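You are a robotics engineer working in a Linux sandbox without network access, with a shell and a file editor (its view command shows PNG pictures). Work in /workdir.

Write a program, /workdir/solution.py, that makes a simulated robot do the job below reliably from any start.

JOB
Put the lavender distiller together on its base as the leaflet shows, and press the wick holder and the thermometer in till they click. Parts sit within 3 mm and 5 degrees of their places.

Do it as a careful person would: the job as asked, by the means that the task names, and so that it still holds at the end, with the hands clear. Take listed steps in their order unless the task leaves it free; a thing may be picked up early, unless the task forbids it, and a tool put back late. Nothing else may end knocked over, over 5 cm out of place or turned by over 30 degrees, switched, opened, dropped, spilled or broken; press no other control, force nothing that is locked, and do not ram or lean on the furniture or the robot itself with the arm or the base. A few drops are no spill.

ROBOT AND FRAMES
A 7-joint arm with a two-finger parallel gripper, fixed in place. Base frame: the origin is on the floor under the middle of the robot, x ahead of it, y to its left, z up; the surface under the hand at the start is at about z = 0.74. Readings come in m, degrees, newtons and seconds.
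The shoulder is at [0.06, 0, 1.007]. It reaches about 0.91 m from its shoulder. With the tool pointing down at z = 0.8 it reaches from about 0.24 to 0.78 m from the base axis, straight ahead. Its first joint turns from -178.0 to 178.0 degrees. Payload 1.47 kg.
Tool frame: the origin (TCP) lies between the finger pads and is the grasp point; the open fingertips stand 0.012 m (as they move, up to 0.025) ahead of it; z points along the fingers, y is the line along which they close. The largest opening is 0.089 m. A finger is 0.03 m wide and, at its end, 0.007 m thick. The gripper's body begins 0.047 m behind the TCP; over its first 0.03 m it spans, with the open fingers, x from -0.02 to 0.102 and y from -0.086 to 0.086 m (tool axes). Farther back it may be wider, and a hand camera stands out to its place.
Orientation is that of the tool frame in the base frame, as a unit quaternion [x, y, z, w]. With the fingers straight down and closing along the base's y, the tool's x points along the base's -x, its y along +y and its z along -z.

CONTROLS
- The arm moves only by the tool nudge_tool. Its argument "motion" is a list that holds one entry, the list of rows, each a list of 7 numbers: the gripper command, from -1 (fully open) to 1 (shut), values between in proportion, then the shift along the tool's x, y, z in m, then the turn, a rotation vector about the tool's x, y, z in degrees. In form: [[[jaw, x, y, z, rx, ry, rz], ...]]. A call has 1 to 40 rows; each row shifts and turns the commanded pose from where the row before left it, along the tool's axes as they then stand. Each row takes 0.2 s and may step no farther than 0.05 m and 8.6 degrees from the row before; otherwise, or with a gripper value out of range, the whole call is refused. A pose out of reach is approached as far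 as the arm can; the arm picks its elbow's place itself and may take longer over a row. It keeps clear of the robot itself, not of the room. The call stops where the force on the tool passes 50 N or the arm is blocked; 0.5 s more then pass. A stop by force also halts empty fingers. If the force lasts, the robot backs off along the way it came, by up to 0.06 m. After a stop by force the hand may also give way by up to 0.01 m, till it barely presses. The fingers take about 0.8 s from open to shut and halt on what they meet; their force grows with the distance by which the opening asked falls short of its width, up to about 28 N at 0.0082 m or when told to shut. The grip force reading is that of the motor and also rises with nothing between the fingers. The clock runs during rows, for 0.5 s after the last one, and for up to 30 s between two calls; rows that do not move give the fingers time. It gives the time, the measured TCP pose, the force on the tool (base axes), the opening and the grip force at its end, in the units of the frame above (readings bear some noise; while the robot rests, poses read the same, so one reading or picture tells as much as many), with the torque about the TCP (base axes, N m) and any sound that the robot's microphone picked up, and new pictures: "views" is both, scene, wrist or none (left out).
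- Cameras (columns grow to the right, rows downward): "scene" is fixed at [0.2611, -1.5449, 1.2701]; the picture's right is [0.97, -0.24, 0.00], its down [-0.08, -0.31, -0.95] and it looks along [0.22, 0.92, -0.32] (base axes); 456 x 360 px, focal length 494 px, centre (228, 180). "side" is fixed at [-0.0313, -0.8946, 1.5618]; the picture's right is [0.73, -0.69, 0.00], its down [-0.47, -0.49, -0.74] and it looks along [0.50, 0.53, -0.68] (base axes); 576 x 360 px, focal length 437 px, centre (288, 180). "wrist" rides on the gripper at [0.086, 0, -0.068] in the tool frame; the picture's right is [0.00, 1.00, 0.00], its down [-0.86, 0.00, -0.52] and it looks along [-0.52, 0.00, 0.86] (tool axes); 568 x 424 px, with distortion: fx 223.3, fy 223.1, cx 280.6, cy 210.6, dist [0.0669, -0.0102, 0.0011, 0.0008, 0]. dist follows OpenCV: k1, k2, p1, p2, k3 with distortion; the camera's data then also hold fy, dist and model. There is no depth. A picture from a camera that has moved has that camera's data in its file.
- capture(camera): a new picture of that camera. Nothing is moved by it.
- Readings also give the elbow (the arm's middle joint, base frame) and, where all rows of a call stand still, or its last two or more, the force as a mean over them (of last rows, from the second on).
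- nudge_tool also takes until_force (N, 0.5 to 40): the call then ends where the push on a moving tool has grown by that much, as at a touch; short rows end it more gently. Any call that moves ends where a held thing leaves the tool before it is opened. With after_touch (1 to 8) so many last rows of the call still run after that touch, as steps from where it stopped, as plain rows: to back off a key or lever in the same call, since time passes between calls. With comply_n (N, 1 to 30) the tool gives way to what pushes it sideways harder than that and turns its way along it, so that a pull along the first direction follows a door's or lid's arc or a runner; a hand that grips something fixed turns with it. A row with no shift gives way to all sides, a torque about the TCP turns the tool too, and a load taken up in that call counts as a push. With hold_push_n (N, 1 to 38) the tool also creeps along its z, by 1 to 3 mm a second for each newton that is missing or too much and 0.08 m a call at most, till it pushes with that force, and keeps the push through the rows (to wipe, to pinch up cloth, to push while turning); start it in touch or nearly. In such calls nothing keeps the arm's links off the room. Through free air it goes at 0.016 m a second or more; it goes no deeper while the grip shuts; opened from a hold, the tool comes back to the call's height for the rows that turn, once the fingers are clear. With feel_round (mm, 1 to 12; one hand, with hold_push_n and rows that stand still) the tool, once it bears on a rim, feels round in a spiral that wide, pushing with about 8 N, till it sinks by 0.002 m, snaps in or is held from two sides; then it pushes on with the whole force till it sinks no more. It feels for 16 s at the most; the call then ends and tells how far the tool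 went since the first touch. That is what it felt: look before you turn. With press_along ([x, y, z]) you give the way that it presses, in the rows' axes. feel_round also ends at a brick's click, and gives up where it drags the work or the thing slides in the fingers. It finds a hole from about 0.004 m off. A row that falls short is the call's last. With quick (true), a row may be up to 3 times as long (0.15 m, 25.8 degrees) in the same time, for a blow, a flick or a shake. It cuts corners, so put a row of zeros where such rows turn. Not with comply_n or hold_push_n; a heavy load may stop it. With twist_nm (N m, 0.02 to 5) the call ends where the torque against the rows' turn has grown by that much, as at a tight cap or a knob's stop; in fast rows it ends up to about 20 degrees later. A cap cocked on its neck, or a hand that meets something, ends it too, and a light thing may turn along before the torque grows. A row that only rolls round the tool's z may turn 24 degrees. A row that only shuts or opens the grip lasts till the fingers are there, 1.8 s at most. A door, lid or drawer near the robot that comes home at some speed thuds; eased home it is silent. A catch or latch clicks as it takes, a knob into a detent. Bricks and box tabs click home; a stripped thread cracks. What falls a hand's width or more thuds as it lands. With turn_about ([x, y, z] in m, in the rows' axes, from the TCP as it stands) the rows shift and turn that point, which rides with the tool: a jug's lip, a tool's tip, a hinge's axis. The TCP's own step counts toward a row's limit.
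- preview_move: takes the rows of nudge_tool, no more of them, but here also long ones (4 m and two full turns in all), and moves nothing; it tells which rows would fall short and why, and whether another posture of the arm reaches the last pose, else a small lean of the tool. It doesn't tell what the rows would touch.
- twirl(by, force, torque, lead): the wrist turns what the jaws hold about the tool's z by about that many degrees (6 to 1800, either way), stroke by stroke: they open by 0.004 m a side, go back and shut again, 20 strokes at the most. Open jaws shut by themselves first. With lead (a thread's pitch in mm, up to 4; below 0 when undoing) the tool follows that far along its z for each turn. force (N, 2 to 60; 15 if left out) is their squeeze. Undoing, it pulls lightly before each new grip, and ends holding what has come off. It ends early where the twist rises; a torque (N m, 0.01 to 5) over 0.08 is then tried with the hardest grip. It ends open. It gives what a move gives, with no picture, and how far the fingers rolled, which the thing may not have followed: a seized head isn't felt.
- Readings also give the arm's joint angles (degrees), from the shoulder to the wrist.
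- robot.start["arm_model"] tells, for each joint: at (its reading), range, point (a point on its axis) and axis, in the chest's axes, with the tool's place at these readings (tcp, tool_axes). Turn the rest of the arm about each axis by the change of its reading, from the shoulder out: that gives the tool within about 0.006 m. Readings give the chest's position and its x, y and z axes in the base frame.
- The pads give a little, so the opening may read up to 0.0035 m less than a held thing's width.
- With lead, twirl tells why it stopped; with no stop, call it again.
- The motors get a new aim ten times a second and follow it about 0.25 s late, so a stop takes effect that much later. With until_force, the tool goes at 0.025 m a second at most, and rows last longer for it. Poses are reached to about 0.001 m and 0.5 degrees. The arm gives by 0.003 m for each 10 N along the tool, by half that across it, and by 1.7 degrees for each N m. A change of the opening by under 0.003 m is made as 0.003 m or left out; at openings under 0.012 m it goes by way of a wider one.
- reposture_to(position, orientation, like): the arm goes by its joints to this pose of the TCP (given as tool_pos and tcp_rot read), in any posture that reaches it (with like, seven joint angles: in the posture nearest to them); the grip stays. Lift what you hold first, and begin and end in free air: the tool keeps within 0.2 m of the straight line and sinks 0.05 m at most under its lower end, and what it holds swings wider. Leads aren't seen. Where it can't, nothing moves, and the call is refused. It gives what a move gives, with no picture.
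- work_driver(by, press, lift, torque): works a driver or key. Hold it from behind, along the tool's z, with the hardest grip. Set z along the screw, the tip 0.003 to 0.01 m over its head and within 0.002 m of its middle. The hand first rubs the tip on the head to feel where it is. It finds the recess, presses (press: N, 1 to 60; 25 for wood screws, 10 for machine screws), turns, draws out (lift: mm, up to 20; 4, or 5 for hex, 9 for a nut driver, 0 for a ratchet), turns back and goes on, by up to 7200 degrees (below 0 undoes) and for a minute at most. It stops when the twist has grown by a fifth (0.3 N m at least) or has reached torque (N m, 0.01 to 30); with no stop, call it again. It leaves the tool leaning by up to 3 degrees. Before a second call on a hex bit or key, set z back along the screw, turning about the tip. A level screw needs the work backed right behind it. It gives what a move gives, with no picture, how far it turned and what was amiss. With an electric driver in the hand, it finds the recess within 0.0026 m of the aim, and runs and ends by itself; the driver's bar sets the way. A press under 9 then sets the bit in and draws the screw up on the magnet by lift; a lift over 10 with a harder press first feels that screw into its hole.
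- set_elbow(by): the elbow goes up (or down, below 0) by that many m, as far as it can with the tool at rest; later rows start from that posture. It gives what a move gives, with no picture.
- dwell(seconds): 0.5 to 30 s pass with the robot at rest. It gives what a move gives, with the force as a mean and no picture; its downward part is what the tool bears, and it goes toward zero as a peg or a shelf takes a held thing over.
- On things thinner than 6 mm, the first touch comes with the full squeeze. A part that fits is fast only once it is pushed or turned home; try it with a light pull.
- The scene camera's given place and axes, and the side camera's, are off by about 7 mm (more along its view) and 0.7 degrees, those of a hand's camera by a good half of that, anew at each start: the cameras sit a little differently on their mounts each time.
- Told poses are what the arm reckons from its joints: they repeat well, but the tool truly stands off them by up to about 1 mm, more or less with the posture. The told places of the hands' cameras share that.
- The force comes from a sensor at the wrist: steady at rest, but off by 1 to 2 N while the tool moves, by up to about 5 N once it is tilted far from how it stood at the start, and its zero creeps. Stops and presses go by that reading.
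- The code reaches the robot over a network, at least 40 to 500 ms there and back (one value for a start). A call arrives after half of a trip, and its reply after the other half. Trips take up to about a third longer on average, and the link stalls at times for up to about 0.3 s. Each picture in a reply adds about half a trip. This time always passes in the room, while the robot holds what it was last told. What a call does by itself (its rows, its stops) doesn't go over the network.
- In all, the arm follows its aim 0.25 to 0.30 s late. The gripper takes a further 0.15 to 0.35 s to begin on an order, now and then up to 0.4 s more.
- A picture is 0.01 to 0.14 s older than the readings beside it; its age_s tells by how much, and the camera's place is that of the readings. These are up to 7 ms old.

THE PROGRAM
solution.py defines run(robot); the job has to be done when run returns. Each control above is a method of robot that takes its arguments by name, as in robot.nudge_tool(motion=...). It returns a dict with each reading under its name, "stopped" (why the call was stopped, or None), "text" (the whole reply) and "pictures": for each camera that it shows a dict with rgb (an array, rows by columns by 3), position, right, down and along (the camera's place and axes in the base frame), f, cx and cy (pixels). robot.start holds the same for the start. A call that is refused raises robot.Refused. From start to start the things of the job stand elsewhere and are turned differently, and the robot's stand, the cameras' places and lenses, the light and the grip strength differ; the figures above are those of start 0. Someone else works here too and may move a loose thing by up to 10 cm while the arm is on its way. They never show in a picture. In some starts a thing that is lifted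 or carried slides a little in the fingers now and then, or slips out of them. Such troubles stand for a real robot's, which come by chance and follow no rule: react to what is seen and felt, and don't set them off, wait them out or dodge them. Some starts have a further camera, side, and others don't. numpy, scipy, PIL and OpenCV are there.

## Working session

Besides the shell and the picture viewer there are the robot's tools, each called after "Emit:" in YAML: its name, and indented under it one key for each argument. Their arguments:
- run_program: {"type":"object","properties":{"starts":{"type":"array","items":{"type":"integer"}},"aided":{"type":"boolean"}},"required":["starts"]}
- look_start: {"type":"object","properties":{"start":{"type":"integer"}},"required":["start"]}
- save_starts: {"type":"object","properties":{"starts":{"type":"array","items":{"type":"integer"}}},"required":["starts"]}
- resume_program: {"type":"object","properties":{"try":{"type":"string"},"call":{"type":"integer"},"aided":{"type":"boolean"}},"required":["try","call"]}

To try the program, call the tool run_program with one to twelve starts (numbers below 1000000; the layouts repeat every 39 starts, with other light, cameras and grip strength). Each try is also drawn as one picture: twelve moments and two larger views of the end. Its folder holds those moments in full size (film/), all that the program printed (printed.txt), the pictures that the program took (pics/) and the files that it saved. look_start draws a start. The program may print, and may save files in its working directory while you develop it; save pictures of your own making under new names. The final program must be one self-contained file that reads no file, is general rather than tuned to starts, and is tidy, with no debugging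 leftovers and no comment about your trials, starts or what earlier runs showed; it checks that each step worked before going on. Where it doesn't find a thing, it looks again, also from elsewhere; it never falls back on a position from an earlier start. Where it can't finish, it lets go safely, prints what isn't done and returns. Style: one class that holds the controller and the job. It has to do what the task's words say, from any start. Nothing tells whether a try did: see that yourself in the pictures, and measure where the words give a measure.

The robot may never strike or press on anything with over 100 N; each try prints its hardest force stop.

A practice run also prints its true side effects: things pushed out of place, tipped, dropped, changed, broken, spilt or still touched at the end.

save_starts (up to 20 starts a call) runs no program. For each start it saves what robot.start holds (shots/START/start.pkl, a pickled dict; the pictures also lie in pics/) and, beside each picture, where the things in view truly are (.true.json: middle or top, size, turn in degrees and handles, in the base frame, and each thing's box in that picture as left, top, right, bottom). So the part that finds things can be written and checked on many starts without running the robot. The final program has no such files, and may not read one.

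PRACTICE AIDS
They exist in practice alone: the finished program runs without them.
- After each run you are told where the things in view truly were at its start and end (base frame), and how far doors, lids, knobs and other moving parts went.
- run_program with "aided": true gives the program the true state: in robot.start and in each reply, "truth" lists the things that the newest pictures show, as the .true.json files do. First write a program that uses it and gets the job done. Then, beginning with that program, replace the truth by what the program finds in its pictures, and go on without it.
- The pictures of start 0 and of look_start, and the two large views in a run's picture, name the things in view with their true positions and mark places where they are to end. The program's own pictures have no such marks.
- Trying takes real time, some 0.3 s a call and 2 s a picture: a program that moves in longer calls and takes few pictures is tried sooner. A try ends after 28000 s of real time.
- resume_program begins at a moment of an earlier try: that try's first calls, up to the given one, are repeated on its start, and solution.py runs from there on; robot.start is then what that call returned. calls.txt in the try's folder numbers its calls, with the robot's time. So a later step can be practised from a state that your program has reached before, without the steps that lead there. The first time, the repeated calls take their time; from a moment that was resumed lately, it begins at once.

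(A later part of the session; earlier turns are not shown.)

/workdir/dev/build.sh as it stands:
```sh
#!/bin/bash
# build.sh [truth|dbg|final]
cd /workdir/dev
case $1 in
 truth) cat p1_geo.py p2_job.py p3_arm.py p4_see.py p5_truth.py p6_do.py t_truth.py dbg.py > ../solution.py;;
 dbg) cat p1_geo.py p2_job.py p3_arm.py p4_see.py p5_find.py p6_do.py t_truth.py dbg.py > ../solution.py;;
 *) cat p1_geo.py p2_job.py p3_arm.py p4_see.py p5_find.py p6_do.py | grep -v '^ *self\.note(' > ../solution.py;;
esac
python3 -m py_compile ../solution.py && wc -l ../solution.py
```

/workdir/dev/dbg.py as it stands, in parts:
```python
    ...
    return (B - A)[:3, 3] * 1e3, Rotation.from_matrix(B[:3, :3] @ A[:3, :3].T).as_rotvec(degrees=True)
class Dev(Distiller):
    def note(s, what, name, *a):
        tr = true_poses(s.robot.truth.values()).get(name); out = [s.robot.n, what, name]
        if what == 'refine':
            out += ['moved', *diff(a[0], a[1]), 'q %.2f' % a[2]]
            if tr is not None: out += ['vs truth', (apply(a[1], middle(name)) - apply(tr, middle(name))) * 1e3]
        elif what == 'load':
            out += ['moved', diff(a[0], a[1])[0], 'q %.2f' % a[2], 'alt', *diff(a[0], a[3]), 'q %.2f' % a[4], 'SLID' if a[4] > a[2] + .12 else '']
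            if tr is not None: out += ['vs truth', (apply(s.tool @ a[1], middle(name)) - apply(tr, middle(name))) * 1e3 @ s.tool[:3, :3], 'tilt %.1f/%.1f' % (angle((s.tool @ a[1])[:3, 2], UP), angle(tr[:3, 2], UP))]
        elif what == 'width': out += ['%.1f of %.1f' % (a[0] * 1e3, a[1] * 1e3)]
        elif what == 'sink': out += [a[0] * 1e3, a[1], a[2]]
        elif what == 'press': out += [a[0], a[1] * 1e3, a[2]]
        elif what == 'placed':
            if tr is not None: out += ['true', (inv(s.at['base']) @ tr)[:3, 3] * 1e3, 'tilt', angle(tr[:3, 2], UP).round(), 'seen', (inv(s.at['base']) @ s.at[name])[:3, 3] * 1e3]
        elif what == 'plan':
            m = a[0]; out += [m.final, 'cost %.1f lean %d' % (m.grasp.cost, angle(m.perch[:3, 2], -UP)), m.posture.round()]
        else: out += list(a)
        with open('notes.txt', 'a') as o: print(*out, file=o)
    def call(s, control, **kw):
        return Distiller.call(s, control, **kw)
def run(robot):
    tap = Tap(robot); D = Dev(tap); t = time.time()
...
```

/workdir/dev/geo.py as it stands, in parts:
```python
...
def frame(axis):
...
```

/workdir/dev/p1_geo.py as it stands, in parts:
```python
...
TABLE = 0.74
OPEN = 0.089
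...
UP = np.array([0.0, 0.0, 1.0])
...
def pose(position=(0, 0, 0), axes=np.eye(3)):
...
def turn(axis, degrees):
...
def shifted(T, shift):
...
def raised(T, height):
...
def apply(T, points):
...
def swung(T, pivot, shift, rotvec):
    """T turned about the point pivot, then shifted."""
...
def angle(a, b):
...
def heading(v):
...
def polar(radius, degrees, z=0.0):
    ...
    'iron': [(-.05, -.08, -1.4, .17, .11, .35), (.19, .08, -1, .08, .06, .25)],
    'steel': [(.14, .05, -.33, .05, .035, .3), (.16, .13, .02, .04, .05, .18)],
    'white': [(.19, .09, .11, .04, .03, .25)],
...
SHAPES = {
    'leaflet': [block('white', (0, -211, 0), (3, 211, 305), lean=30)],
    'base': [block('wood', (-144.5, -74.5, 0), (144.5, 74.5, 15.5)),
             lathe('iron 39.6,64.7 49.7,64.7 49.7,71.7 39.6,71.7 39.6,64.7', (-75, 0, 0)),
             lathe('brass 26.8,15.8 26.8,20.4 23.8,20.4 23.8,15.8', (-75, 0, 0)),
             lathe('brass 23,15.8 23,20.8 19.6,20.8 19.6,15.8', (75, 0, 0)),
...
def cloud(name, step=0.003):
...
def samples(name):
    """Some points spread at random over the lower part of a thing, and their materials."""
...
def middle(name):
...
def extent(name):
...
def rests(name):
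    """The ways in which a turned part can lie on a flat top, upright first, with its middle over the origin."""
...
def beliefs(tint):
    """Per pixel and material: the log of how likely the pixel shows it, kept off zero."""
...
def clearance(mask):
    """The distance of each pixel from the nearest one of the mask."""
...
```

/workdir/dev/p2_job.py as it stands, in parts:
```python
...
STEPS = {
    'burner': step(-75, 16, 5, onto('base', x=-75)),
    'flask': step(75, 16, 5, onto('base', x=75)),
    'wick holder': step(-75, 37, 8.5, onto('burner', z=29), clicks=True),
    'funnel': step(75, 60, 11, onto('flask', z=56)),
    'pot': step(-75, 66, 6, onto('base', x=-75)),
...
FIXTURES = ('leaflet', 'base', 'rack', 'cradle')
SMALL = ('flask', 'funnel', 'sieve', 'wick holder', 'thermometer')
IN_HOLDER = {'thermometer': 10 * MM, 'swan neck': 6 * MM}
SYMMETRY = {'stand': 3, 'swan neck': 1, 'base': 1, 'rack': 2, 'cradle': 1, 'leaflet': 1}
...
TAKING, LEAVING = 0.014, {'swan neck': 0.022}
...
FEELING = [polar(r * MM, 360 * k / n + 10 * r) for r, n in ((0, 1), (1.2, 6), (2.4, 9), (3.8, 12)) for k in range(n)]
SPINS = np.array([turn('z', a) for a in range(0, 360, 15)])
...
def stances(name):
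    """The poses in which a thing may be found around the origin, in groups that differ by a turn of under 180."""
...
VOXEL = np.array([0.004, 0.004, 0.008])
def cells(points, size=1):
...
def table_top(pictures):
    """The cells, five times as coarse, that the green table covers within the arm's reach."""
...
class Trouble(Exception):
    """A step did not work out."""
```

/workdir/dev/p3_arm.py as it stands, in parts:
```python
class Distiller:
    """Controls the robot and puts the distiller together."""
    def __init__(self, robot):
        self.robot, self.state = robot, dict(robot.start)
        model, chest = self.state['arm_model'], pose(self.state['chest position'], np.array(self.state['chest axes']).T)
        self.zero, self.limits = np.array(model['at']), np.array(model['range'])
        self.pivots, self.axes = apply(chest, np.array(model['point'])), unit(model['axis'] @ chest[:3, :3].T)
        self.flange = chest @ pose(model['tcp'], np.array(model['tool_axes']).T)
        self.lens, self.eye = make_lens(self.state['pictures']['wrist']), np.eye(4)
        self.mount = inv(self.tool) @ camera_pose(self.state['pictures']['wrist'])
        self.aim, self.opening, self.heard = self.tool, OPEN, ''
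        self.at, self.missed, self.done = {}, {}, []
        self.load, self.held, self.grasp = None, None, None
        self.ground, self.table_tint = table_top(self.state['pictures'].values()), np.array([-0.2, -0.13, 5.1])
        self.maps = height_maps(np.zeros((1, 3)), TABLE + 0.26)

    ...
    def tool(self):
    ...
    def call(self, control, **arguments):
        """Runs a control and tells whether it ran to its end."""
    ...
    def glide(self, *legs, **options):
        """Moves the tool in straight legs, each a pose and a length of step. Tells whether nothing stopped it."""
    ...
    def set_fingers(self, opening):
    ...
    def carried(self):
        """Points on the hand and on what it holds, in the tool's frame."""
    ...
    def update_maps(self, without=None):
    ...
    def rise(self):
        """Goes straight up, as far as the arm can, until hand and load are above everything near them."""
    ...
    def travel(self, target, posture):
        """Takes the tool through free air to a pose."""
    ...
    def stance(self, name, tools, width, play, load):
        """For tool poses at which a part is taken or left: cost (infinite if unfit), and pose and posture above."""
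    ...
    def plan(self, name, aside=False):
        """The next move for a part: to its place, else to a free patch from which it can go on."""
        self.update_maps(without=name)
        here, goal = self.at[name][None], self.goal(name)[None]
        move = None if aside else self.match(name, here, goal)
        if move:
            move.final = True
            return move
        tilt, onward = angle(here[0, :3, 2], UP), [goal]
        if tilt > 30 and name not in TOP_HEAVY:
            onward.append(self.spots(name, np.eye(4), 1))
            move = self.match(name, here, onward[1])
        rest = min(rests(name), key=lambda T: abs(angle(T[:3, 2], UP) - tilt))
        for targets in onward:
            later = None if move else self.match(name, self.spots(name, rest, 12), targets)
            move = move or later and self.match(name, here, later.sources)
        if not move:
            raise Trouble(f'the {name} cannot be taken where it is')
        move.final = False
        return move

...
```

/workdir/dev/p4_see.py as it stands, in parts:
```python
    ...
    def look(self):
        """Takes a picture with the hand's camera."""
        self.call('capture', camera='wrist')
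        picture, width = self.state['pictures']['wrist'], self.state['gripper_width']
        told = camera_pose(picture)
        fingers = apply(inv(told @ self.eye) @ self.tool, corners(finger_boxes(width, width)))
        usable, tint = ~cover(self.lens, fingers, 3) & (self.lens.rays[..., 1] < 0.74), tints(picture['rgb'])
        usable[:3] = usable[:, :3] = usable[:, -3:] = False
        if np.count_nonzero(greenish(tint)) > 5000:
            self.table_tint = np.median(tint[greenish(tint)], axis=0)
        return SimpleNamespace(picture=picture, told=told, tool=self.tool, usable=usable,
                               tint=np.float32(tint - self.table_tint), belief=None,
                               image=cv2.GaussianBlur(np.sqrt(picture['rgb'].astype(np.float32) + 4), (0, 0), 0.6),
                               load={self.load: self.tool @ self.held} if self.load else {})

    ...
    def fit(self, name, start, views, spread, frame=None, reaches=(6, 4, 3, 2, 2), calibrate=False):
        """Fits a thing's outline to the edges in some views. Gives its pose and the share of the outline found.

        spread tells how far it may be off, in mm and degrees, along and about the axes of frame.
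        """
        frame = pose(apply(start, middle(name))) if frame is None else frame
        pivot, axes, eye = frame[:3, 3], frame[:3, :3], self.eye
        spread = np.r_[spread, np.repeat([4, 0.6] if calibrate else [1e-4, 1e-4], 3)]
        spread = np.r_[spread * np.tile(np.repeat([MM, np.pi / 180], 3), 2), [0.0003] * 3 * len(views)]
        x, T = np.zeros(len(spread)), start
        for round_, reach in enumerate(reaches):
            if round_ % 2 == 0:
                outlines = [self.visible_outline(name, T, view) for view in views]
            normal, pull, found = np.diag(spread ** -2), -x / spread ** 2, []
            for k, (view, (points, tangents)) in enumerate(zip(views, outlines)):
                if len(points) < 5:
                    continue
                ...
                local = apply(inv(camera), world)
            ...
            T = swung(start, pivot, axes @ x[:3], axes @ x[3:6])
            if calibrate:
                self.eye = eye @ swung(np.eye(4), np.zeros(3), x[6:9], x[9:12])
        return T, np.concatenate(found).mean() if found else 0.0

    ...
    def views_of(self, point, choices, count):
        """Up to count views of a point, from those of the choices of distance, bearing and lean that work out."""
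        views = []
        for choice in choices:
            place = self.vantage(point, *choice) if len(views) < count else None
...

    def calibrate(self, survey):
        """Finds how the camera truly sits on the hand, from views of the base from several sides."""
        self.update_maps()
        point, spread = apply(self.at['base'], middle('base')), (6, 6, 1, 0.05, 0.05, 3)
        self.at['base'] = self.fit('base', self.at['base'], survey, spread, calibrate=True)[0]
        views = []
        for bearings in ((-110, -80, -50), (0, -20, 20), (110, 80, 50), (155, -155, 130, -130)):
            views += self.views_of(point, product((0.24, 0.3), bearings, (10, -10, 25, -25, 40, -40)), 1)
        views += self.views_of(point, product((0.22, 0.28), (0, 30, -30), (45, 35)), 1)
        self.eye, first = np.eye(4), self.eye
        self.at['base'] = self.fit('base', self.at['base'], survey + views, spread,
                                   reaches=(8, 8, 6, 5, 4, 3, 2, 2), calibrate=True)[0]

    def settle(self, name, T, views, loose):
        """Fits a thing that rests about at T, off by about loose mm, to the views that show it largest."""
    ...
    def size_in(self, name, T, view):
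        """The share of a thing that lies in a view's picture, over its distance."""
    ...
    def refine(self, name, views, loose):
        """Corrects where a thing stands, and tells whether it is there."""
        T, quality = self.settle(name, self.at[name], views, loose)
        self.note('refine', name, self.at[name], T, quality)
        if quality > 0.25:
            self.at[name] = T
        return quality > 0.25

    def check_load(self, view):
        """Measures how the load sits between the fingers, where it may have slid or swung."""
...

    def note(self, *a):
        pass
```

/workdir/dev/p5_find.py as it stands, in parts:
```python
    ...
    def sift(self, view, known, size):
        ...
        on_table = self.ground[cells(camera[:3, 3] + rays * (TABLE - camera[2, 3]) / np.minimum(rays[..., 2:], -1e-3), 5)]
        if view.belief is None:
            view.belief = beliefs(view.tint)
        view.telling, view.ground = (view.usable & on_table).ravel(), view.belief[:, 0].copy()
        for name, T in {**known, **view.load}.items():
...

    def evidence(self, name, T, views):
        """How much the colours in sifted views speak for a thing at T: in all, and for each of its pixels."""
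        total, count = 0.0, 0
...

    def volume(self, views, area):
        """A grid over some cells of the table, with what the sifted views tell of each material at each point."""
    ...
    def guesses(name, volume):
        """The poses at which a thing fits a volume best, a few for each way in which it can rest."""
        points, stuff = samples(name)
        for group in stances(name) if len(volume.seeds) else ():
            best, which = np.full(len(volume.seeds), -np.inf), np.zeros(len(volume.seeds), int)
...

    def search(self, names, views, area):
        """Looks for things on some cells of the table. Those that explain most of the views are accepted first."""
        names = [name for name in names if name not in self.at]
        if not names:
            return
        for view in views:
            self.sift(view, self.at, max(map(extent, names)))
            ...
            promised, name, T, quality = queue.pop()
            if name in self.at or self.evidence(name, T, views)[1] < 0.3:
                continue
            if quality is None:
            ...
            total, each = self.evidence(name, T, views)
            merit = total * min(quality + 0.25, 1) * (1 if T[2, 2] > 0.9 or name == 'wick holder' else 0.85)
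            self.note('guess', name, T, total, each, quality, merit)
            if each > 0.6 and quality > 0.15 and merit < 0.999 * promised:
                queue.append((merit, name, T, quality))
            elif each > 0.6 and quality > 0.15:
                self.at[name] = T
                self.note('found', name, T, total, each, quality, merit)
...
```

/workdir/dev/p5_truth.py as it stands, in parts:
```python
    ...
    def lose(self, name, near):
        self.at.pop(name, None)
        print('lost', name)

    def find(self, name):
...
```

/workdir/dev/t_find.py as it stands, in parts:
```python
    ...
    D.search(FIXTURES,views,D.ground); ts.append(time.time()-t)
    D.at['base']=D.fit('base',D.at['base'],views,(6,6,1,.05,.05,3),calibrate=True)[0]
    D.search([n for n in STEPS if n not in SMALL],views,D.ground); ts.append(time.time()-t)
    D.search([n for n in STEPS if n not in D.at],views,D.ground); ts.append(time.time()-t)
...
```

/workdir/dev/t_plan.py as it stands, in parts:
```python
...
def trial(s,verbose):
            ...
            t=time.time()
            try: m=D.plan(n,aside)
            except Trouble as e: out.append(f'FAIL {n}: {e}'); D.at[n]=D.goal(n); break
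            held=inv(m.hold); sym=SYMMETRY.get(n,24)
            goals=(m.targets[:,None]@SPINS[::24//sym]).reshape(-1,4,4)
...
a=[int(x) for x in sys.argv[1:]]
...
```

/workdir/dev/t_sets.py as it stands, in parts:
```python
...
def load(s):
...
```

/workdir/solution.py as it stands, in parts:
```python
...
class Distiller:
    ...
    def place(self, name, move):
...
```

View /tmp/o.png

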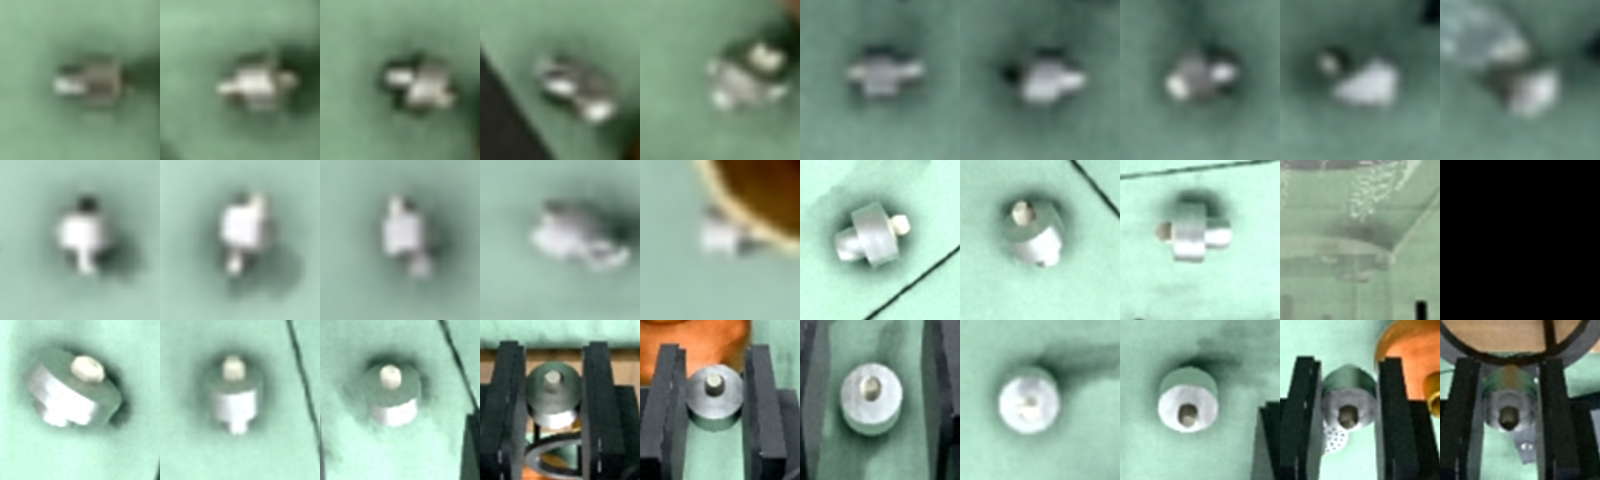

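```bash
cd /workdir/dev; export OMP_NUM_THREADS=1; python3 - <<'E'
s=open('p1_geo.py').read()
s=s.replace("""    'steel': [(.14, .05, -.33, .05, .035, .3), (.16, .13, .02, .04, .05, .18)],""","""    'steel': [(.14, .05, -.33, .05, .035, .3), (.16, .13, .02, .04, .05, .18), (.04, .02, -.35, .04, .03, .3)],""")
open('p1_geo.py','w').write(s)

s=open('p4_see.py').read()
s=s.replace('''        return SimpleNamespace(picture=picture, told=told, tool=self.tool, usable=usable,
                               tint=np.float32(tint - self.table_tint), belief=None,
''','''        belief = beliefs(np.float32(tint - self.table_tint))
        return SimpleNamespace(picture=picture, told=told, tool=self.tool, usable=usable,
                               belief=belief, ground=belief[:, :2].max(1), telling=usable.ravel(),
''')
s=s.replace('''        self.note('refine', name, self.at[name], T, quality)
        if quality > 0.25:
            self.at[name] = T
        return quality > 0.25
''','''        self.note('refine', name, self.at[name], T, quality, self.evidence(name, T, views)[1])
        present = quality > 0.25 and self.evidence(name, T, views)[1] > -0.8
        if present:
            self.at[name] = T
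        return present
''')
s=s.replace('''        self.at['base'] = self.fit('base', self.at['base'], survey, spread, calibrate=True)[0]
        views = []
''','''        views = []
''').replace('''        point, spread = apply(self.at['base'], middle('base')), (6, 6, 1, 0.05, 0.05, 3)
        views = []
''','''        point, views = apply(self.at['base'], middle('base')), []
''').replace('''        self.eye, first = np.eye(4), self.eye
        self.at['base'] = self.fit('base', self.at['base'], survey + views, spread,
                                   reaches=(8, 8, 6, 5, 4, 3, 2, 2), calibrate=True)[0]
''','''        self.align(survey + views)
        for name in list(self.at):
            self.refine(name, survey + views, 2)

    def align(self, views):
        """Fits the base and the camera's place on the hand together."""
        self.at['base'] = self.fit('base', self.at['base'], views, (6, 6, 1, 0.05, 0.05, 3),
                                   reaches=(7, 6, 5, 4, 3, 2, 2), calibrate=True)[0]
''')
s=s.replace("        x, T = np.zeros(len(spread)), start\n","""        x, T = np.zeros(len(spread)), start
        x[6:12] = *self.eye[:3, 3], *Rotation.from_matrix(self.eye[:3, :3]).as_rotvec()
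""")
s=s.replace("pivot, axes, eye = frame[:3, 3], frame[:3, :3], self.eye","pivot, axes = frame[:3, 3], frame[:3, :3]")
s=s.replace("""        spread = np.r_[spread, np.repeat([4, 0.6] if calibrate else [1e-4, 1e-4], 3)]
""","""        spread = np.r_[spread, np.repeat([4, 0.6] if calibrate else [1e-4, 1e-4], 3)]
""").replace("""        x[6:12] = *self.eye[:3, 3], *Rotation.from_matrix(self.eye[:3, :3]).as_rotvec()
""","""        if calibrate:
            x[6:12] = *self.eye[:3, 3], *Rotation.from_matrix(self.eye[:3, :3]).as_rotvec()
""").replace("self.eye = eye @ swung(np.eye(4), np.zeros(3), x[6:9], x[9:12])","self.eye = pose(x[6:9], Rotation.from_rotvec(x[9:12]).as_matrix())")
s=s.replace('''
    def note(self, *a):
        pass
''','')
open('p4_see.py','w').write(s)

s=open('p5_find.py').read()
s=s.replace('''        if view.belief is None:
            view.belief = beliefs(view.tint)
''','')
s=s.replace('"""How much the colours in sifted views speak','"""How much the colours in some views speak')
s=s.replace("""            if name in self.at or self.evidence(name, T, views)[1] < 0.3:
                continue""","""            least = 0.3 if name in TINY else 1.0
            if name in self.at or self.evidence(name, T, views)[1] < least / 2:
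                continue""")
s=s.replace("""(1 if T[2, 2] > 0.9 or name == 'wick holder' else 0.85)""","(1 if T[2, 2] > 0.9 else 0.85)")
s=s.replace("""            if each > 0.6 and quality > 0.15 and merit < 0.999 * promised:
                queue.append((merit, name, T, quality))
            elif each > 0.6 and quality > 0.15:
""","""            if each < least or quality < 0.15:
                continue
            if merit < 0.999 * promised:
                queue.append((merit, name, T, quality))
            else:
""")
s+='''
    def identify(self, name, views):
        """Settles how a tiny part rests, by trying every way. Tells whether it is there at all."""
        T, fits = self.at[name], []
        foot = pose([*apply(T, middle(name))[:2], apply(T, cloud(name))[:, 2].min()])
        for k, start in enumerate([T, *foot @ np.vstack(stances(name))]):
            T, quality = self.settle(name, start, views, 3)
            fits.append((quality + 0.1 * self.evidence(name, T, views)[1] + 0.03 * (k == 0), T))
        self.note('identify', name, fits)
        self.at[name] = max(fits, key=lambda f: f[0])[1]
        return self.refine(name, views, 1)

    def sweep(self, distance, offset):
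        """Views of the whole table, from two rings around the robot."""
        views, margin = [], clearance(self.ground)
        for radius, lean, bearings in ((0.42, 12, range(-120, 121, 30)), (0.70, 35, range(135, -136, -30))):
            for bearing in bearings:
                point, beyond = [polar(r, bearing + offset, TABLE) + self.pivots[0] * [1, 1, 0]
                                 for r in (radius, max(radius, 0.55))]
                if margin[cells(beyond, 5)] < 6 or not self.ground.any():
                    views += self.views_of(point, [(distance, 0, lean), (distance, 0, lean + 12)], 1)
        return views

    def circle(self, point, distance):
        """Three views of a point: one from above and one from either side."""
        views = []
        for bearings, leans in (((0, 30, -30), (25, 35, 45, 10)), ((70, 40, 100), (-5, 10, 45, -25)),
                                ((-70, -40, -100), (-5, 10, 45, -25))):
            views += self.views_of(point, [(distance, bearing, lean) for lean in leans for bearing in bearings], 1)
        return views

    def search_all(self, views, area):
        for names in (FIXTURES, [name for name in STEPS if name not in SMALL], STEPS):
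            self.search([name for name in names if name != self.load], views, area)

    def survey(self):
        """Finds the table and all that stands on it, and calibrates the camera."""
        views = []
        for distance, offset in ((0.48, 0), (0.52, 15)):
            if 'base' not in self.at:
                views += self.sweep(distance, offset)
                self.ground = table_top([view.picture for view in views])
                self.search(FIXTURES, views, self.ground)
        if 'base' not in self.at:
            raise Trouble('the base is nowhere to be seen')
        self.align(views)
        self.search_all(views, self.ground)
        self.calibrate(views)

    def lose(self, name, point):
        self.at.pop(name, None)
        self.missed[name] = np.array([*point[:2], TABLE])

    def watch(self, view):
        """Checks in a view that the loose things around still stand where they did."""
        for name, T in list(self.at.items()):
            if name not in self.done and self.size_in(name, T, view) > 2.2 and self.evidence(name, T, [view])[1] < -1.2:
                self.note('gone', name, self.evidence(name, T, [view])[1])
                self.lose(name, T[:3, 3])
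        if self.missed:
            raise Trouble(f'the {" and the ".join(self.missed)} moved')

    def find(self, wanted):
        """Looks for things near where they were missed; for the wanted one, all over the table if need be."""
        self.update_maps()
        self.rise()
        self.set_fingers(OPEN)
        while self.missed:
            name, point = self.missed.popitem()
            if name not in self.at:
                around = np.zeros_like(self.ground)
                around[cells(point, 5)] = True
                self.search_all(self.circle(point, 0.3), self.ground & (clearance(around) < 25))
                self.update_maps()
        for distance, offset in ((0.40, 15), (0.34, 0)):
            if wanted not in self.at:
                self.search_all(self.sweep(distance, offset), self.ground)
                self.update_maps()
        if wanted not in self.at:
            raise Lost(f'the {wanted} is nowhere to be seen')
'''
s=s.replace('''        if not names:
            return
''','''        if not (names and views and area.any()):
            return
''')
open('p5_find.py','w').write(s)

s=open('p2_job.py').read()
s=s.replace("IN_HOLDER =","TINY = ('wick holder',)\nIN_HOLDER =")
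s=s.replace('''    """A step did not work out."""
''','''    """A step did not work out, and may be tried again."""


class Lost(Exception):
    """The job cannot go on."""
''')
open('p2_job.py','w').write(s)
E
cat > p6_do.py <<'E'

    # ------------------------------------------------------------ taking and leaving parts

    def headroom(self, name, tool):
        """How far a tool pose has to be raised for the fingers to be clear over a part."""
        return apply(self.at[name], cloud(name))[:, 2].max() + 0.008 - apply(tool, self.carried())[:, 2].min()

    def sight(self, name, move, views, loose):
        """Takes one more look at a part that is to be taken, and gives the tool's pose in the part's frame."""
        views.append(self.look())
        self.watch(views[-1])
        if not (self.identify(name, views) if name in TINY else self.refine(name, views, loose)):
            self.lose(name, self.at[name][:3, 3])
            raise Trouble(f'the {name} is not where it was')
        planned = move.source @ move.hold
        hold = min(move.grasp.tools, key=lambda T: norm((self.at[name] @ T - planned)[:3, :3]))
        error = (self.at[name] @ hold - planned)[:3]
        if norm(error[:, 3]) > 0.006 or norm(error[:, :3]) > 0.3:
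            raise Trouble(f'the {name} stands otherwise than it seemed')
        return hold

    def pick(self, name, move):
        """Takes a part and lifts it clear."""
        self.update_maps()
        self.rise()
        self.set_fingers(move.grasp.width + TAKING)
        self.travel(move.perch, move.posture)
        views = []
        hold = self.sight(name, move, views, 3)
        over = self.headroom(name, self.at[name] @ hold)
        if not self.glide((raised(self.at[name] @ hold, over), 0.02), until_force=6):
            raise Trouble(f'the hand met something on its way to the {name}')
        hold = self.sight(name, move, views, 1)
        target = self.at[name] @ hold
        self.glide((raised(target, over), 0.02), (raised(target, 0.003), 0.003), (target, 0.001), until_force=3.5)
        if norm((self.tool - target)[:3, 3]) > 0.003:
            raise Trouble(f'the fingers came down on the {name}')
        self.set_fingers(0)
        self.note('width', name, self.state['gripper_width'], move.grasp.width)
        if not -0.0045 < self.state['gripper_width'] - move.grasp.width < 0.002:
            self.set_fingers(move.grasp.width + TAKING)
            raise Trouble(f'the fingers missed the {name}')
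        self.origin = self.at.pop(name)
        error = inv(self.tool) @ self.origin @ hold
        self.load, self.grasp = name, move.grasp
        self.held = pose(error[:3, 3] * [1, 0, 1]) @ turn('y', np.degrees(error[0, 2])) @ inv(hold)
        self.update_maps()
        self.rise()
        self.check_load(self.look())

    def berth(self, targets):
        """The easiest of the poses targets, or of their like, to take the load to, and the pose and posture above it."""
        name = self.load
        goals = (targets[:, None] @ SPINS[::24 // SYMMETRY.get(name, 24)]).reshape(-1, 4, 4)
        costs, perches, postures = self.stance(name, goals @ inv(self.held), self.grasp.width, LEAVING.get(name, 0.006),
                                               apply(self.held, cloud(name, 0.008)))
        k = (costs + np.abs(postures - self.posture).max(1) / 400).argmin()
        if costs[k] == np.inf:
            raise Trouble(f'the {name} cannot be set down as it is held')
        return goals[k], perches[k], postures[k]

    def lower(self, target, entry):
        """Lowers the tool to a pose, softly for the last stretch entry. Gives the height at which it was stopped."""
        height = self.aim[2, 3] - target[2, 3]
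        legs = (raised(target, height), 0.01), (raised(target, min(height, entry + 0.004)), 0.02)
        return self.sink(target) if self.glide(*legs, until_force=5) else self.tool[2, 3] - target[2, 3]

    def sink(self, target):
        """Goes down to a little under a pose until something bears the load. Gives the height over the pose."""
        self.glide((raised(target, self.aim[2, 3] - target[2, 3]), 0.002), (raised(target, -0.004), 0.0015), until_force=3.5)
        self.note('sink', self.load, (self.tool - target)[:3, 3], self.state['ft_force'], self.state['moment'])
        return self.tool[2, 3] - target[2, 3]

    def insert(self, name, goal):
        """Lowers the load into its place, feeling round for the opening where it catches."""
        target, step = goal @ inv(self.held), STEPS[name]
        slack = step.entry - 0.002 if step.clicks else np.clip(step.entry / 2, 0.0025, 0.0035)
        self.heard, height = '', self.lower(target, step.entry)
        for k, offset in enumerate(FEELING):
            if height < slack and (not step.clicks or self.press(name, target)):
                return
            self.glide((raised(self.aim, height - (self.aim - target)[2, 3] + 0.002), 0.005))
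            if k % 7 == 0:
                self.check_load(self.look())
                target = goal @ inv(self.held)
            height = self.sink(shifted(target, offset))
        raise Trouble(f'the {name} does not go in')

    def press(self, name, target):
        """Pushes the load down, harder and harder, and tells whether it clicked home."""
        for force in (18, 26, 35):
            if self.glide((raised(self.aim, -0.03), 0.0012), until_force=force):
                self.glide((shifted(self.aim, UP * (self.tool - self.aim)[2, 3]), 0.005))
            self.note('press', name, force, (self.tool - target)[:3, 3], self.heard)
            if 'snap' in self.heard or 'click' in self.heard:
                return True
        return False

    def release(self, goal):
        """Opens the fingers and draws the hand away upward. Gives two views of what it left."""
        name, self.load = self.load, None
        self.at[name] = shifted(goal, (self.tool @ self.held - goal)[:3, 3] * [1, 1, 0])
        self.set_fingers(self.grasp.width + LEAVING.get(name, 0.006))
        self.glide((raised(self.aim, self.headroom(name, self.aim)), 0.006))
        self.update_maps()
        view = self.look()
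        self.rise()
        return [view, self.look()]

    def approach(self, targets):
        """Carries the load over the easiest of the poses targets. Gives that pose and a view from there."""
        goal, perch, posture = self.berth(targets)
        self.travel(perch, posture)
        view = self.look()
        self.check_load(view)
        return goal, view

    def set_down(self, targets):
        """Leaves the load at one of the poses targets, off its place."""
        name = self.load
        goal, _ = self.approach(targets)
        self.lower(goal @ inv(self.held), 0.012 if name in IN_HOLDER else 0.002)
        if not self.refine(name, self.release(goal), 2):
            self.lose(name, goal[:3, 3])

    def install(self, name):
        """Leaves the load at its place in the distiller, and checks that it sits there."""
        planned = self.goal(name)
        goal, view = self.approach(planned[None])
        for on in dict.fromkeys(['base'] + [guide[0] for guide in STEPS[name].guides]):
            self.refine(on, [view], 0.6)
        goal = self.goal(name) @ inv(planned) @ goal
        self.insert(name, goal)
        views = self.release(goal)
        present = self.refine(name, views, 1.5)
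        T, quality = self.fit(name, self.at[name], views, (2, 2, 3, 3, 3, 1), None, (5, 4, 3, 2, 2))
        self.note('placed', name, goal, T, quality)
        if not present:
            self.lose(name, goal[:3, 3])
            raise Trouble(f'the {name} did not stay in its place')
        self.done.append(name)

    # ------------------------------------------------------------ the job

    def on_base(self):
        """The loose parts that lie on the base or reach over it."""
        board = SHAPES['base'][0].points[1, :2]
        return [name for name in STEPS if name in self.at and name not in self.done
                and (np.abs(apply(inv(self.at['base']) @ self.at[name], cloud(name))[:, :2]) < board - 0.004).all(1).any()]

    def in_the_way(self, name):
        """The loose part that stands nearest to a part, if it is near enough to hinder the hand."""
        others = [other for other in STEPS if other in self.at and other not in (name, *self.done, *IN_HOLDER)]
        gaps = {other: norm((self.at[other] - self.at[name])[:2, 3]) - extent(other) for other in others}
        if not gaps or min(gaps.values()) > 0.12:
            raise Lost(f'the {name} cannot be taken where it is')
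        return min(gaps, key=gaps.get)

    def next_move(self, name):
        """The part to move next on the way to mounting the named one, and how."""
        for other in self.on_base():
            move = other != name and self.plan(other, aside=True)
            if move:
                return other, move
        move = self.plan(name)
        if not move:
            name = self.in_the_way(name)
            move = self.plan(name, aside=True)
        if not move:
            raise Lost(f'the {name} cannot be taken where it is')
        return name, move

    def advance(self, name):
        """Does the next thing that brings a part toward its place."""
        if self.load:
            self.set_down(self.origin[None])
        if self.missed or name not in self.at:
            self.find(name)
        if name in TINY and name not in self.examined:
            self.update_maps()
            if not self.identify(name, self.circle(apply(self.at[name], middle(name)), 0.2)):
                self.lose(name, self.at[name][:3, 3])
                raise Trouble(f'what looked like the {name} is something else')
            self.examined.add(name)
        part, move = self.next_move(name)
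        self.note('plan', part, move)
        self.pick(part, move)
        if move.final:
            self.install(part)
        else:
            self.set_down(move.targets)

    def mount_part(self, name):
        for _ in range(14):
            try:
                self.advance(name)
            except Trouble as trouble:
                print(f'{name}: {trouble}')
            if name in self.done:
                return
        raise Lost(f'the {name} could not be mounted')

    def retire(self):
        """Puts down what is still held and takes the hand clear of everything."""
        try:
            if self.load:
                self.set_down(self.origin[None])
        except Trouble as trouble:
            print(trouble)
        if self.load:
            goal = self.tool @ self.held
            self.glide((raised(self.aim, TABLE - goal[2, 3] - 0.02), 0.02), until_force=4)
            self.release(self.tool @ self.held)
        self.rise()
        self.glide((raised(self.aim, 0.03), 0.02))

    def run(self):
        try:
            self.survey()
            for name in STEPS:
                self.mount_part(name)
        except (Trouble, Lost) as trouble:
            print(trouble)
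        try:
            self.retire()
        except Trouble as trouble:
            print(trouble)
        left = [name for name in STEPS if name not in self.done]
        print('Not done: ' + ', '.join(left) if left else 'The distiller is assembled.')


def run(robot):
    Distiller(robot).run()
E
python3 - <<'E'
s=open('p3_arm.py').read()
s=s.replace("""        self.at, self.missed, self.done = {}, {}, []
        self.load, self.held, self.grasp = None, None, None
""","""        self.at, self.missed, self.examined, self.done = {}, {}, set(), []
        self.load, self.held, self.grasp, self.origin = None, None, None, None
""")
s=s.replace('''to a free patch from which it can go on."""''','''to a free patch from which it can go on, else None."""''')
s=s.replace("""        if not move:
            raise Trouble(f'the {name} cannot be taken where it is')
        move.final = False
""","""        if move:
            move.final = False
""")
open('p3_arm.py','w').write(s)
s=open('p5_find.py').read()
s=s.replace("""        self.at.pop(name, None)
        self.missed""","""        self.at.pop(name, None)
        self.examined.discard(name)
        self.missed""").replace("raise Trouble('the base is nowhere","raise Lost('the base is nowhere")
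open('p5_find.py','w').write(s)
s=open('t_plan.py').read()
s=s.replace("""            try: m=D.plan(n,aside)
            except Trouble as e: out.append(f'FAIL {n}: {e}'); D.at[n]=D.goal(n); break
""","""            m=D.plan(n,aside)
            if not m: out.append(f'FAIL {n}'); D.at[n]=D.goal(n); break
""")
open('t_plan.py','w').write(s)
s=open('dbg.py').read()
s=s.replace("'q %.2f' % a[2]]\n            if tr is not None: out += ['vs truth', (apply(a[1]","'q %.2f e %.1f' % (a[2], a[3])]\n            if tr is not None: out += ['vs truth', (apply(a[1]")
s=s.replace("""        elif what == 'placed':
            if tr is not None: out += [""","""        elif what == 'guess': return
        elif what == 'found':
            out += ['%.0f e %.1f q %.2f' % a[1:4]]
            if tr is not None: out += ['vs truth', (apply(a[0], middle(name)) - apply(tr, middle(name))) * 1e3, 'ang %d' % angle(a[0][:3, 2], tr[:3, 2])]
        elif what == 'identify':
            f = sorted(a[0], key=lambda f: -f[0]); other = [g for g in f if angle(g[1][:3, 2], f[0][1][:3, 2]) > 20][:2]
            out += ['%.2f tilt %d off %d;' % (g[0], angle(g[1][:3, 2], UP), angle(g[1][:3, 2], tr[:3, 2]) if tr is not None else -1) for g in f[:1] + other]
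        elif what == 'placed':
            out += ['free', (apply(a[1], middle(name)) - apply(a[0], middle(name))) * 1e3, 'tilt %.1f q %.2f' % (angle(a[1][:3, 2], UP), a[2])]
            if tr is not None: out += [""")
s=s.replace("    def call(s, control, **kw):\n        return Distiller.call(s, control, **kw)\n","")
s=s.replace("class Dev(Distiller):","""_print = print
def print(*a, **k):
    _print(*a, **k)
    if 'file' not in k:
        with open('notes.txt', 'a') as o: _print('##', *a, file=o)
class Dev(Distiller):""")
open('dbg.py','w').write(s)
s=open('t_find.py').read()
s=s.replace("    D.at['base']=D.fit('base',D.at['base'],views,(6,6,1,.05,.05,3),calibrate=True)[0]\n","    D.align(views)\n")
open('t_find.py','w').write(s)
E
rm p5_truth.py; ./build.sh dbg; (python3 t_find.py 1 4 8 12 > /tmp/a.txt 2>&1 &); python3 t_find.py 16 19 22 38; sleep 8; cat /tmp/a.txt
```

```text
1532 ../solution.py
16 [ 0.2  5.3 14.8 17.2] MISSING [] leafl 63783/2.7/0.33; sieve 5535/2.4/0.76; flask 3339/2.4/0.78; funne 2230/2.1/0.76; therm 1331/2.4/0.90; wick  BAD[-0.4  1.4  2.5] a89 x0 1364/1.3/0.60
19 [ 0.2  5.6 18.2 23.3] MISSING [] leafl 47589/2.5/0.70; sieve 6997/2.2/0.63; flask 4740/2.3/0.53; funne 3993/2.4/0.63; therm 1494/2.5/0.82; wick  BAD[ 0.6 -0.7  2.6] a89 x0 558/1.1/0.49
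22 [ 0.3  8.6 19.4 22.2] MISSING ['leaflet'] flask 6470/2.4/0.85; sieve 4411/2.3/0.55; funne 4098/2.6/0.60; therm 1495/2.2/0.83; wick  BAD[-0.3  1.2  2.5] a89 x0 509/1.5/0.44
38 [ 0.2  6.4 19.4 23.1] MISSING [] leafl 117640/2.5/0.27; flask 5120/2.4/0.67; sieve 4713/2.3/0.76; funne 3048/2.1/0.67; therm 1674/2.5/0.86; wick  603/1.6/0.47
1 [ 0.2  6.7 17.4 20.8] MISSING [] leafl 77421/2.5/0.29; burne BAD[ 1.6 -1.7  0.1] a179 x0 8694/2.6/0.56; flask 5642/2.5/0.76; funne 5473/2.4/0.73; sieve 4144/2.3/0.59; therm 1676/2.6/0.84; wick  BAD[ 1.3 -1.8  2.5] a90 x0 792/1.1/0.56
4 [ 0.2  7.1 20.5 24.1] MISSING [] leafl 112539/2.6/0.45; funne 6650/2.3/0.68; sieve 6248/2.3/0.69; flask 3913/2.6/0.69; therm 1736/2.5/0.87; wick  869/1.5/0.51
8 [ 0.2  6.1 19.9 23.1] MISSING [] leafl 88801/3.0/0.64; flask 5139/2.6/0.44; sieve 5487/2.3/0.34; funne 3789/2.5/0.50; therm 1229/2.4/0.72; wick  BAD[-0.8  0.2  0. ] a175 x0 1600/1.4/0.42
12 [ 0.2  5.1 16.5 19.4] MISSING [] leafl 61729/2.6/0.61; sieve 9085/2.4/0.77; funne 3378/2.5/0.65; flask 2865/2.4/0.72; therm 1730/2.6/0.86; wick  BAD[-0.1  0.6  0.4] a146 x0 832/1.5/0.50
```

```bash
cd /workdir/dev; export OMP_NUM_THREADS=1; python3 t_find.py 1 -v | grep -E " burner" | head; python3 - <<'E'
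exec(open('t_sets.py').read())
for n in STEPS: print(n,[int(round(angle(T[:3,2],UP))) for T in rests(n)],[len(g) for g in stances(n)])
E
```

```text
guess burner [ 1.6 -1.7  0.1] ang 179 0 total 8694 each 2.55 q 0.56 merit 6022
guess burner [ 3.6 -5.7  2.1] ang 133 0 total 8706 each 3.05 q 0.52 merit 5719
guess burner [ 4.8 -2.   2. ] ang 133 0 total 8570 each 2.96 q 0.51 merit 5511
guess burner [ 1.6 -1.7  0.1] ang 179 0 total 8694 each 2.55 q 0.56 merit 6022
found burner [ 1.6 -1.7  0.1] ang 179 0 total 8694 each 2.55 q 0.56 merit 6022
burner [0, 90, 134, 180] [1, 11, 10, 11, 10, 1]
flask [0, 90, 109, 180] [1, 14, 13, 14, 13, 1]
wick holder [0, 63, 90, 138, 180] [1, 9, 9, 9, 9, 9, 9, 1]
funnel [0, 62, 180] [1, 10, 9, 1]
pot [0, 40, 58, 101, 127, 180] [1, 24, 23, 24, 23, 24, 23, 24, 23, 1]
stand [0, 89, 180] [18, 27, 27, 18]
sieve [0, 135, 180] [1, 11, 10, 1]
bucket [0, 90, 180] [1, 23, 22, 1]
column [0, 90, 180] [1, 18, 18, 1]
worm [0, 90, 180] [1, 23, 23, 1]
basket [0, 82, 136, 180] [1, 14, 13, 14, 13, 1]
lid [0, 90, 180] [1, 17, 17, 1]
helmet [0, 61, 104, 130, 180] [1, 17, 16, 17, 16, 17, 16, 1]
swan neck [0, 90, 108, 180] [38, 38, 38, 38, 38, 38]
thermometer [0, 90, 180] [1, 11, 10, 1]
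```

```bash
cd /workdir/dev; export OMP_NUM_THREADS=1; python3 - <<'E'
s=open('p5_find.py').read()
a=s.index("        points, stuff = samples(name)\n        for group"); b=s.index("    def search(")
s=s[:a]+'''        (points, stuff), tables, places = samples(name), [], []
        for group in stances(name) if len(volume.seeds) else ():
            best, which = np.full(len(volume.seeds), -np.inf), np.zeros(len(volume.seeds), int)
            for k, T in enumerate(group):
                offsets = np.int64(np.floor(apply(T, points) / VOXEL + [0.5, 0.5, 0.01])) @ volume.strides + stuff
                rough = volume.values.take(volume.seeds[:, None] + offsets[:16], mode='clip').mean(1)
                kept = np.flatnonzero(rough > 0)
                score = volume.values.take(volume.seeds[kept, None] + offsets, mode='clip').mean(1)
                which[kept[score > best[kept]]], best[kept] = k, np.maximum(best[kept], score)
            tables.append((group, best, which))
        overall = np.max([best for _, best, _ in tables] or [[0]], 0)
        while overall.max() > 0.2 and len(places) < 4:
            places.append(norm(volume.feet - volume.feet[overall.argmax()], axis=1) < max(0.03, 0.8 * extent(name)))
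            overall[places[-1]] = 0
        for place, (group, best, which) in product(places, tables):
            k = np.where(place, best, 0).argmax()
            if place[k] and best[k] > 0:
                yield pose(volume.feet[k]) @ group[which[k]]

'''+s[b:]
s=s.replace('''"""The poses at which a thing fits a volume best, a few for each way in which it can rest."""''','''"""Poses of a thing at the few places where it fits a volume best, in every way in which it can rest."""''')
a=s.index("    def identify("); b=s.index("    def sweep(")
s=s[:a]+'''    def identify(self, name, views):
        """Settles how a part rests, by trying every way. Tells whether it is there at all."""
        T, fits = self.at[name], []
        foot = pose([*apply(T, middle(name))[:2], apply(T, cloud(name))[:, 2].min()]) @ turn('z', heading(T[:3, 2]))
        others = [foot @ turn('z', a) @ rest for rest in rests(name) if name not in SYMMETRY
                  for a in range(0, 360, 360 if abs(rest[2, 2]) > 0.99 else 24 if name in TINY else 180)]
        for start in [T, *others]:
            fitted, quality = self.settle(name, start, views, 3)
            fits.append((quality + 0.1 * self.evidence(name, fitted, views)[1] + 0.03 * (start is T), fitted))
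        self.note('identify', name, fits)
        self.at[name] = max(fits, key=lambda f: f[0])[1]
        return self.refine(name, views, 1)

'''+s[b:]
s=s.replace('''        self.calibrate(views)

''','''        self.calibrate(views)
        self.examined = {name for name, T in self.at.items() if T[2, 2] > 0.9 and name not in TINY}

''')
open('p5_find.py','w').write(s)
s=open('p6_do.py').read()
s=s.replace("        if name in TINY and name not in self.examined:","        if name not in self.examined:")
open('p6_do.py','w').write(s)
E
./build.sh dbg; (python3 t_find.py 1 4 8 12 > /tmp/a.txt 2>&1 &); python3 t_find.py 16 19 22 38; sleep 8; cat /tmp/a.txt
```

```text
1539 ../solution.py
16 [ 0.2  5.1 16.4 18.7] MISSING [] leafl 91832/2.4/0.19; sieve 5535/2.4/0.76; flask 3342/2.4/0.78; funne 2230/2.1/0.76; therm 1331/2.4/0.90; wick  BAD[-0.4  1.4  2.5] a89 x0 1364/1.3/0.60
19 [ 0.2  4.5 15.  17.7] MISSING [] leafl 47335/2.5/0.73; sieve 6997/2.2/0.63; flask 4740/2.3/0.53; funne 3993/2.4/0.63; therm 1494/2.5/0.82; wick  BAD[ 0.6 -0.7  2.6] a89 x0 579/1.1/0.49
22 [ 0.2  4.5 12.7 14.8] MISSING [] leafl 88914/2.6/0.49; flask 6470/2.4/0.85; sieve 4411/2.3/0.55; funne 4098/2.6/0.60; therm 1497/2.2/0.87; wick  BAD[-0.3  1.2  2.5] a89 x0 509/1.5/0.44
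38 [ 0.2  5.1 15.7 18.7] MISSING [] leafl 117640/2.5/0.27; flask 5120/2.4/0.67; sieve 4713/2.3/0.76; funne 3048/2.1/0.67; therm 1674/2.5/0.86; wick  603/1.6/0.47
1 [ 0.2  6.4 18.8 21.7] MISSING [] leafl 76382/2.6/0.47; flask 5642/2.5/0.76; funne 5473/2.4/0.73; sieve 4144/2.3/0.59; therm 1676/2.6/0.84; wick  812/1.1/0.59
4 [ 0.2  7.  19.9 23.2] MISSING [] leafl 113027/2.8/0.62; funne 6650/2.3/0.68; sieve 6248/2.3/0.69; flask 3913/2.6/0.69; therm 1736/2.5/0.87; wick  869/1.5/0.51
8 [ 0.2  6.2 21.1 24.4] MISSING [] leafl 88801/3.0/0.64; flask 5139/2.6/0.44; sieve 5487/2.3/0.34; funne 3789/2.5/0.50; therm 1229/2.4/0.72; wick  BAD[-0.8  0.2  0. ] a175 x0 1600/1.4/0.42
```

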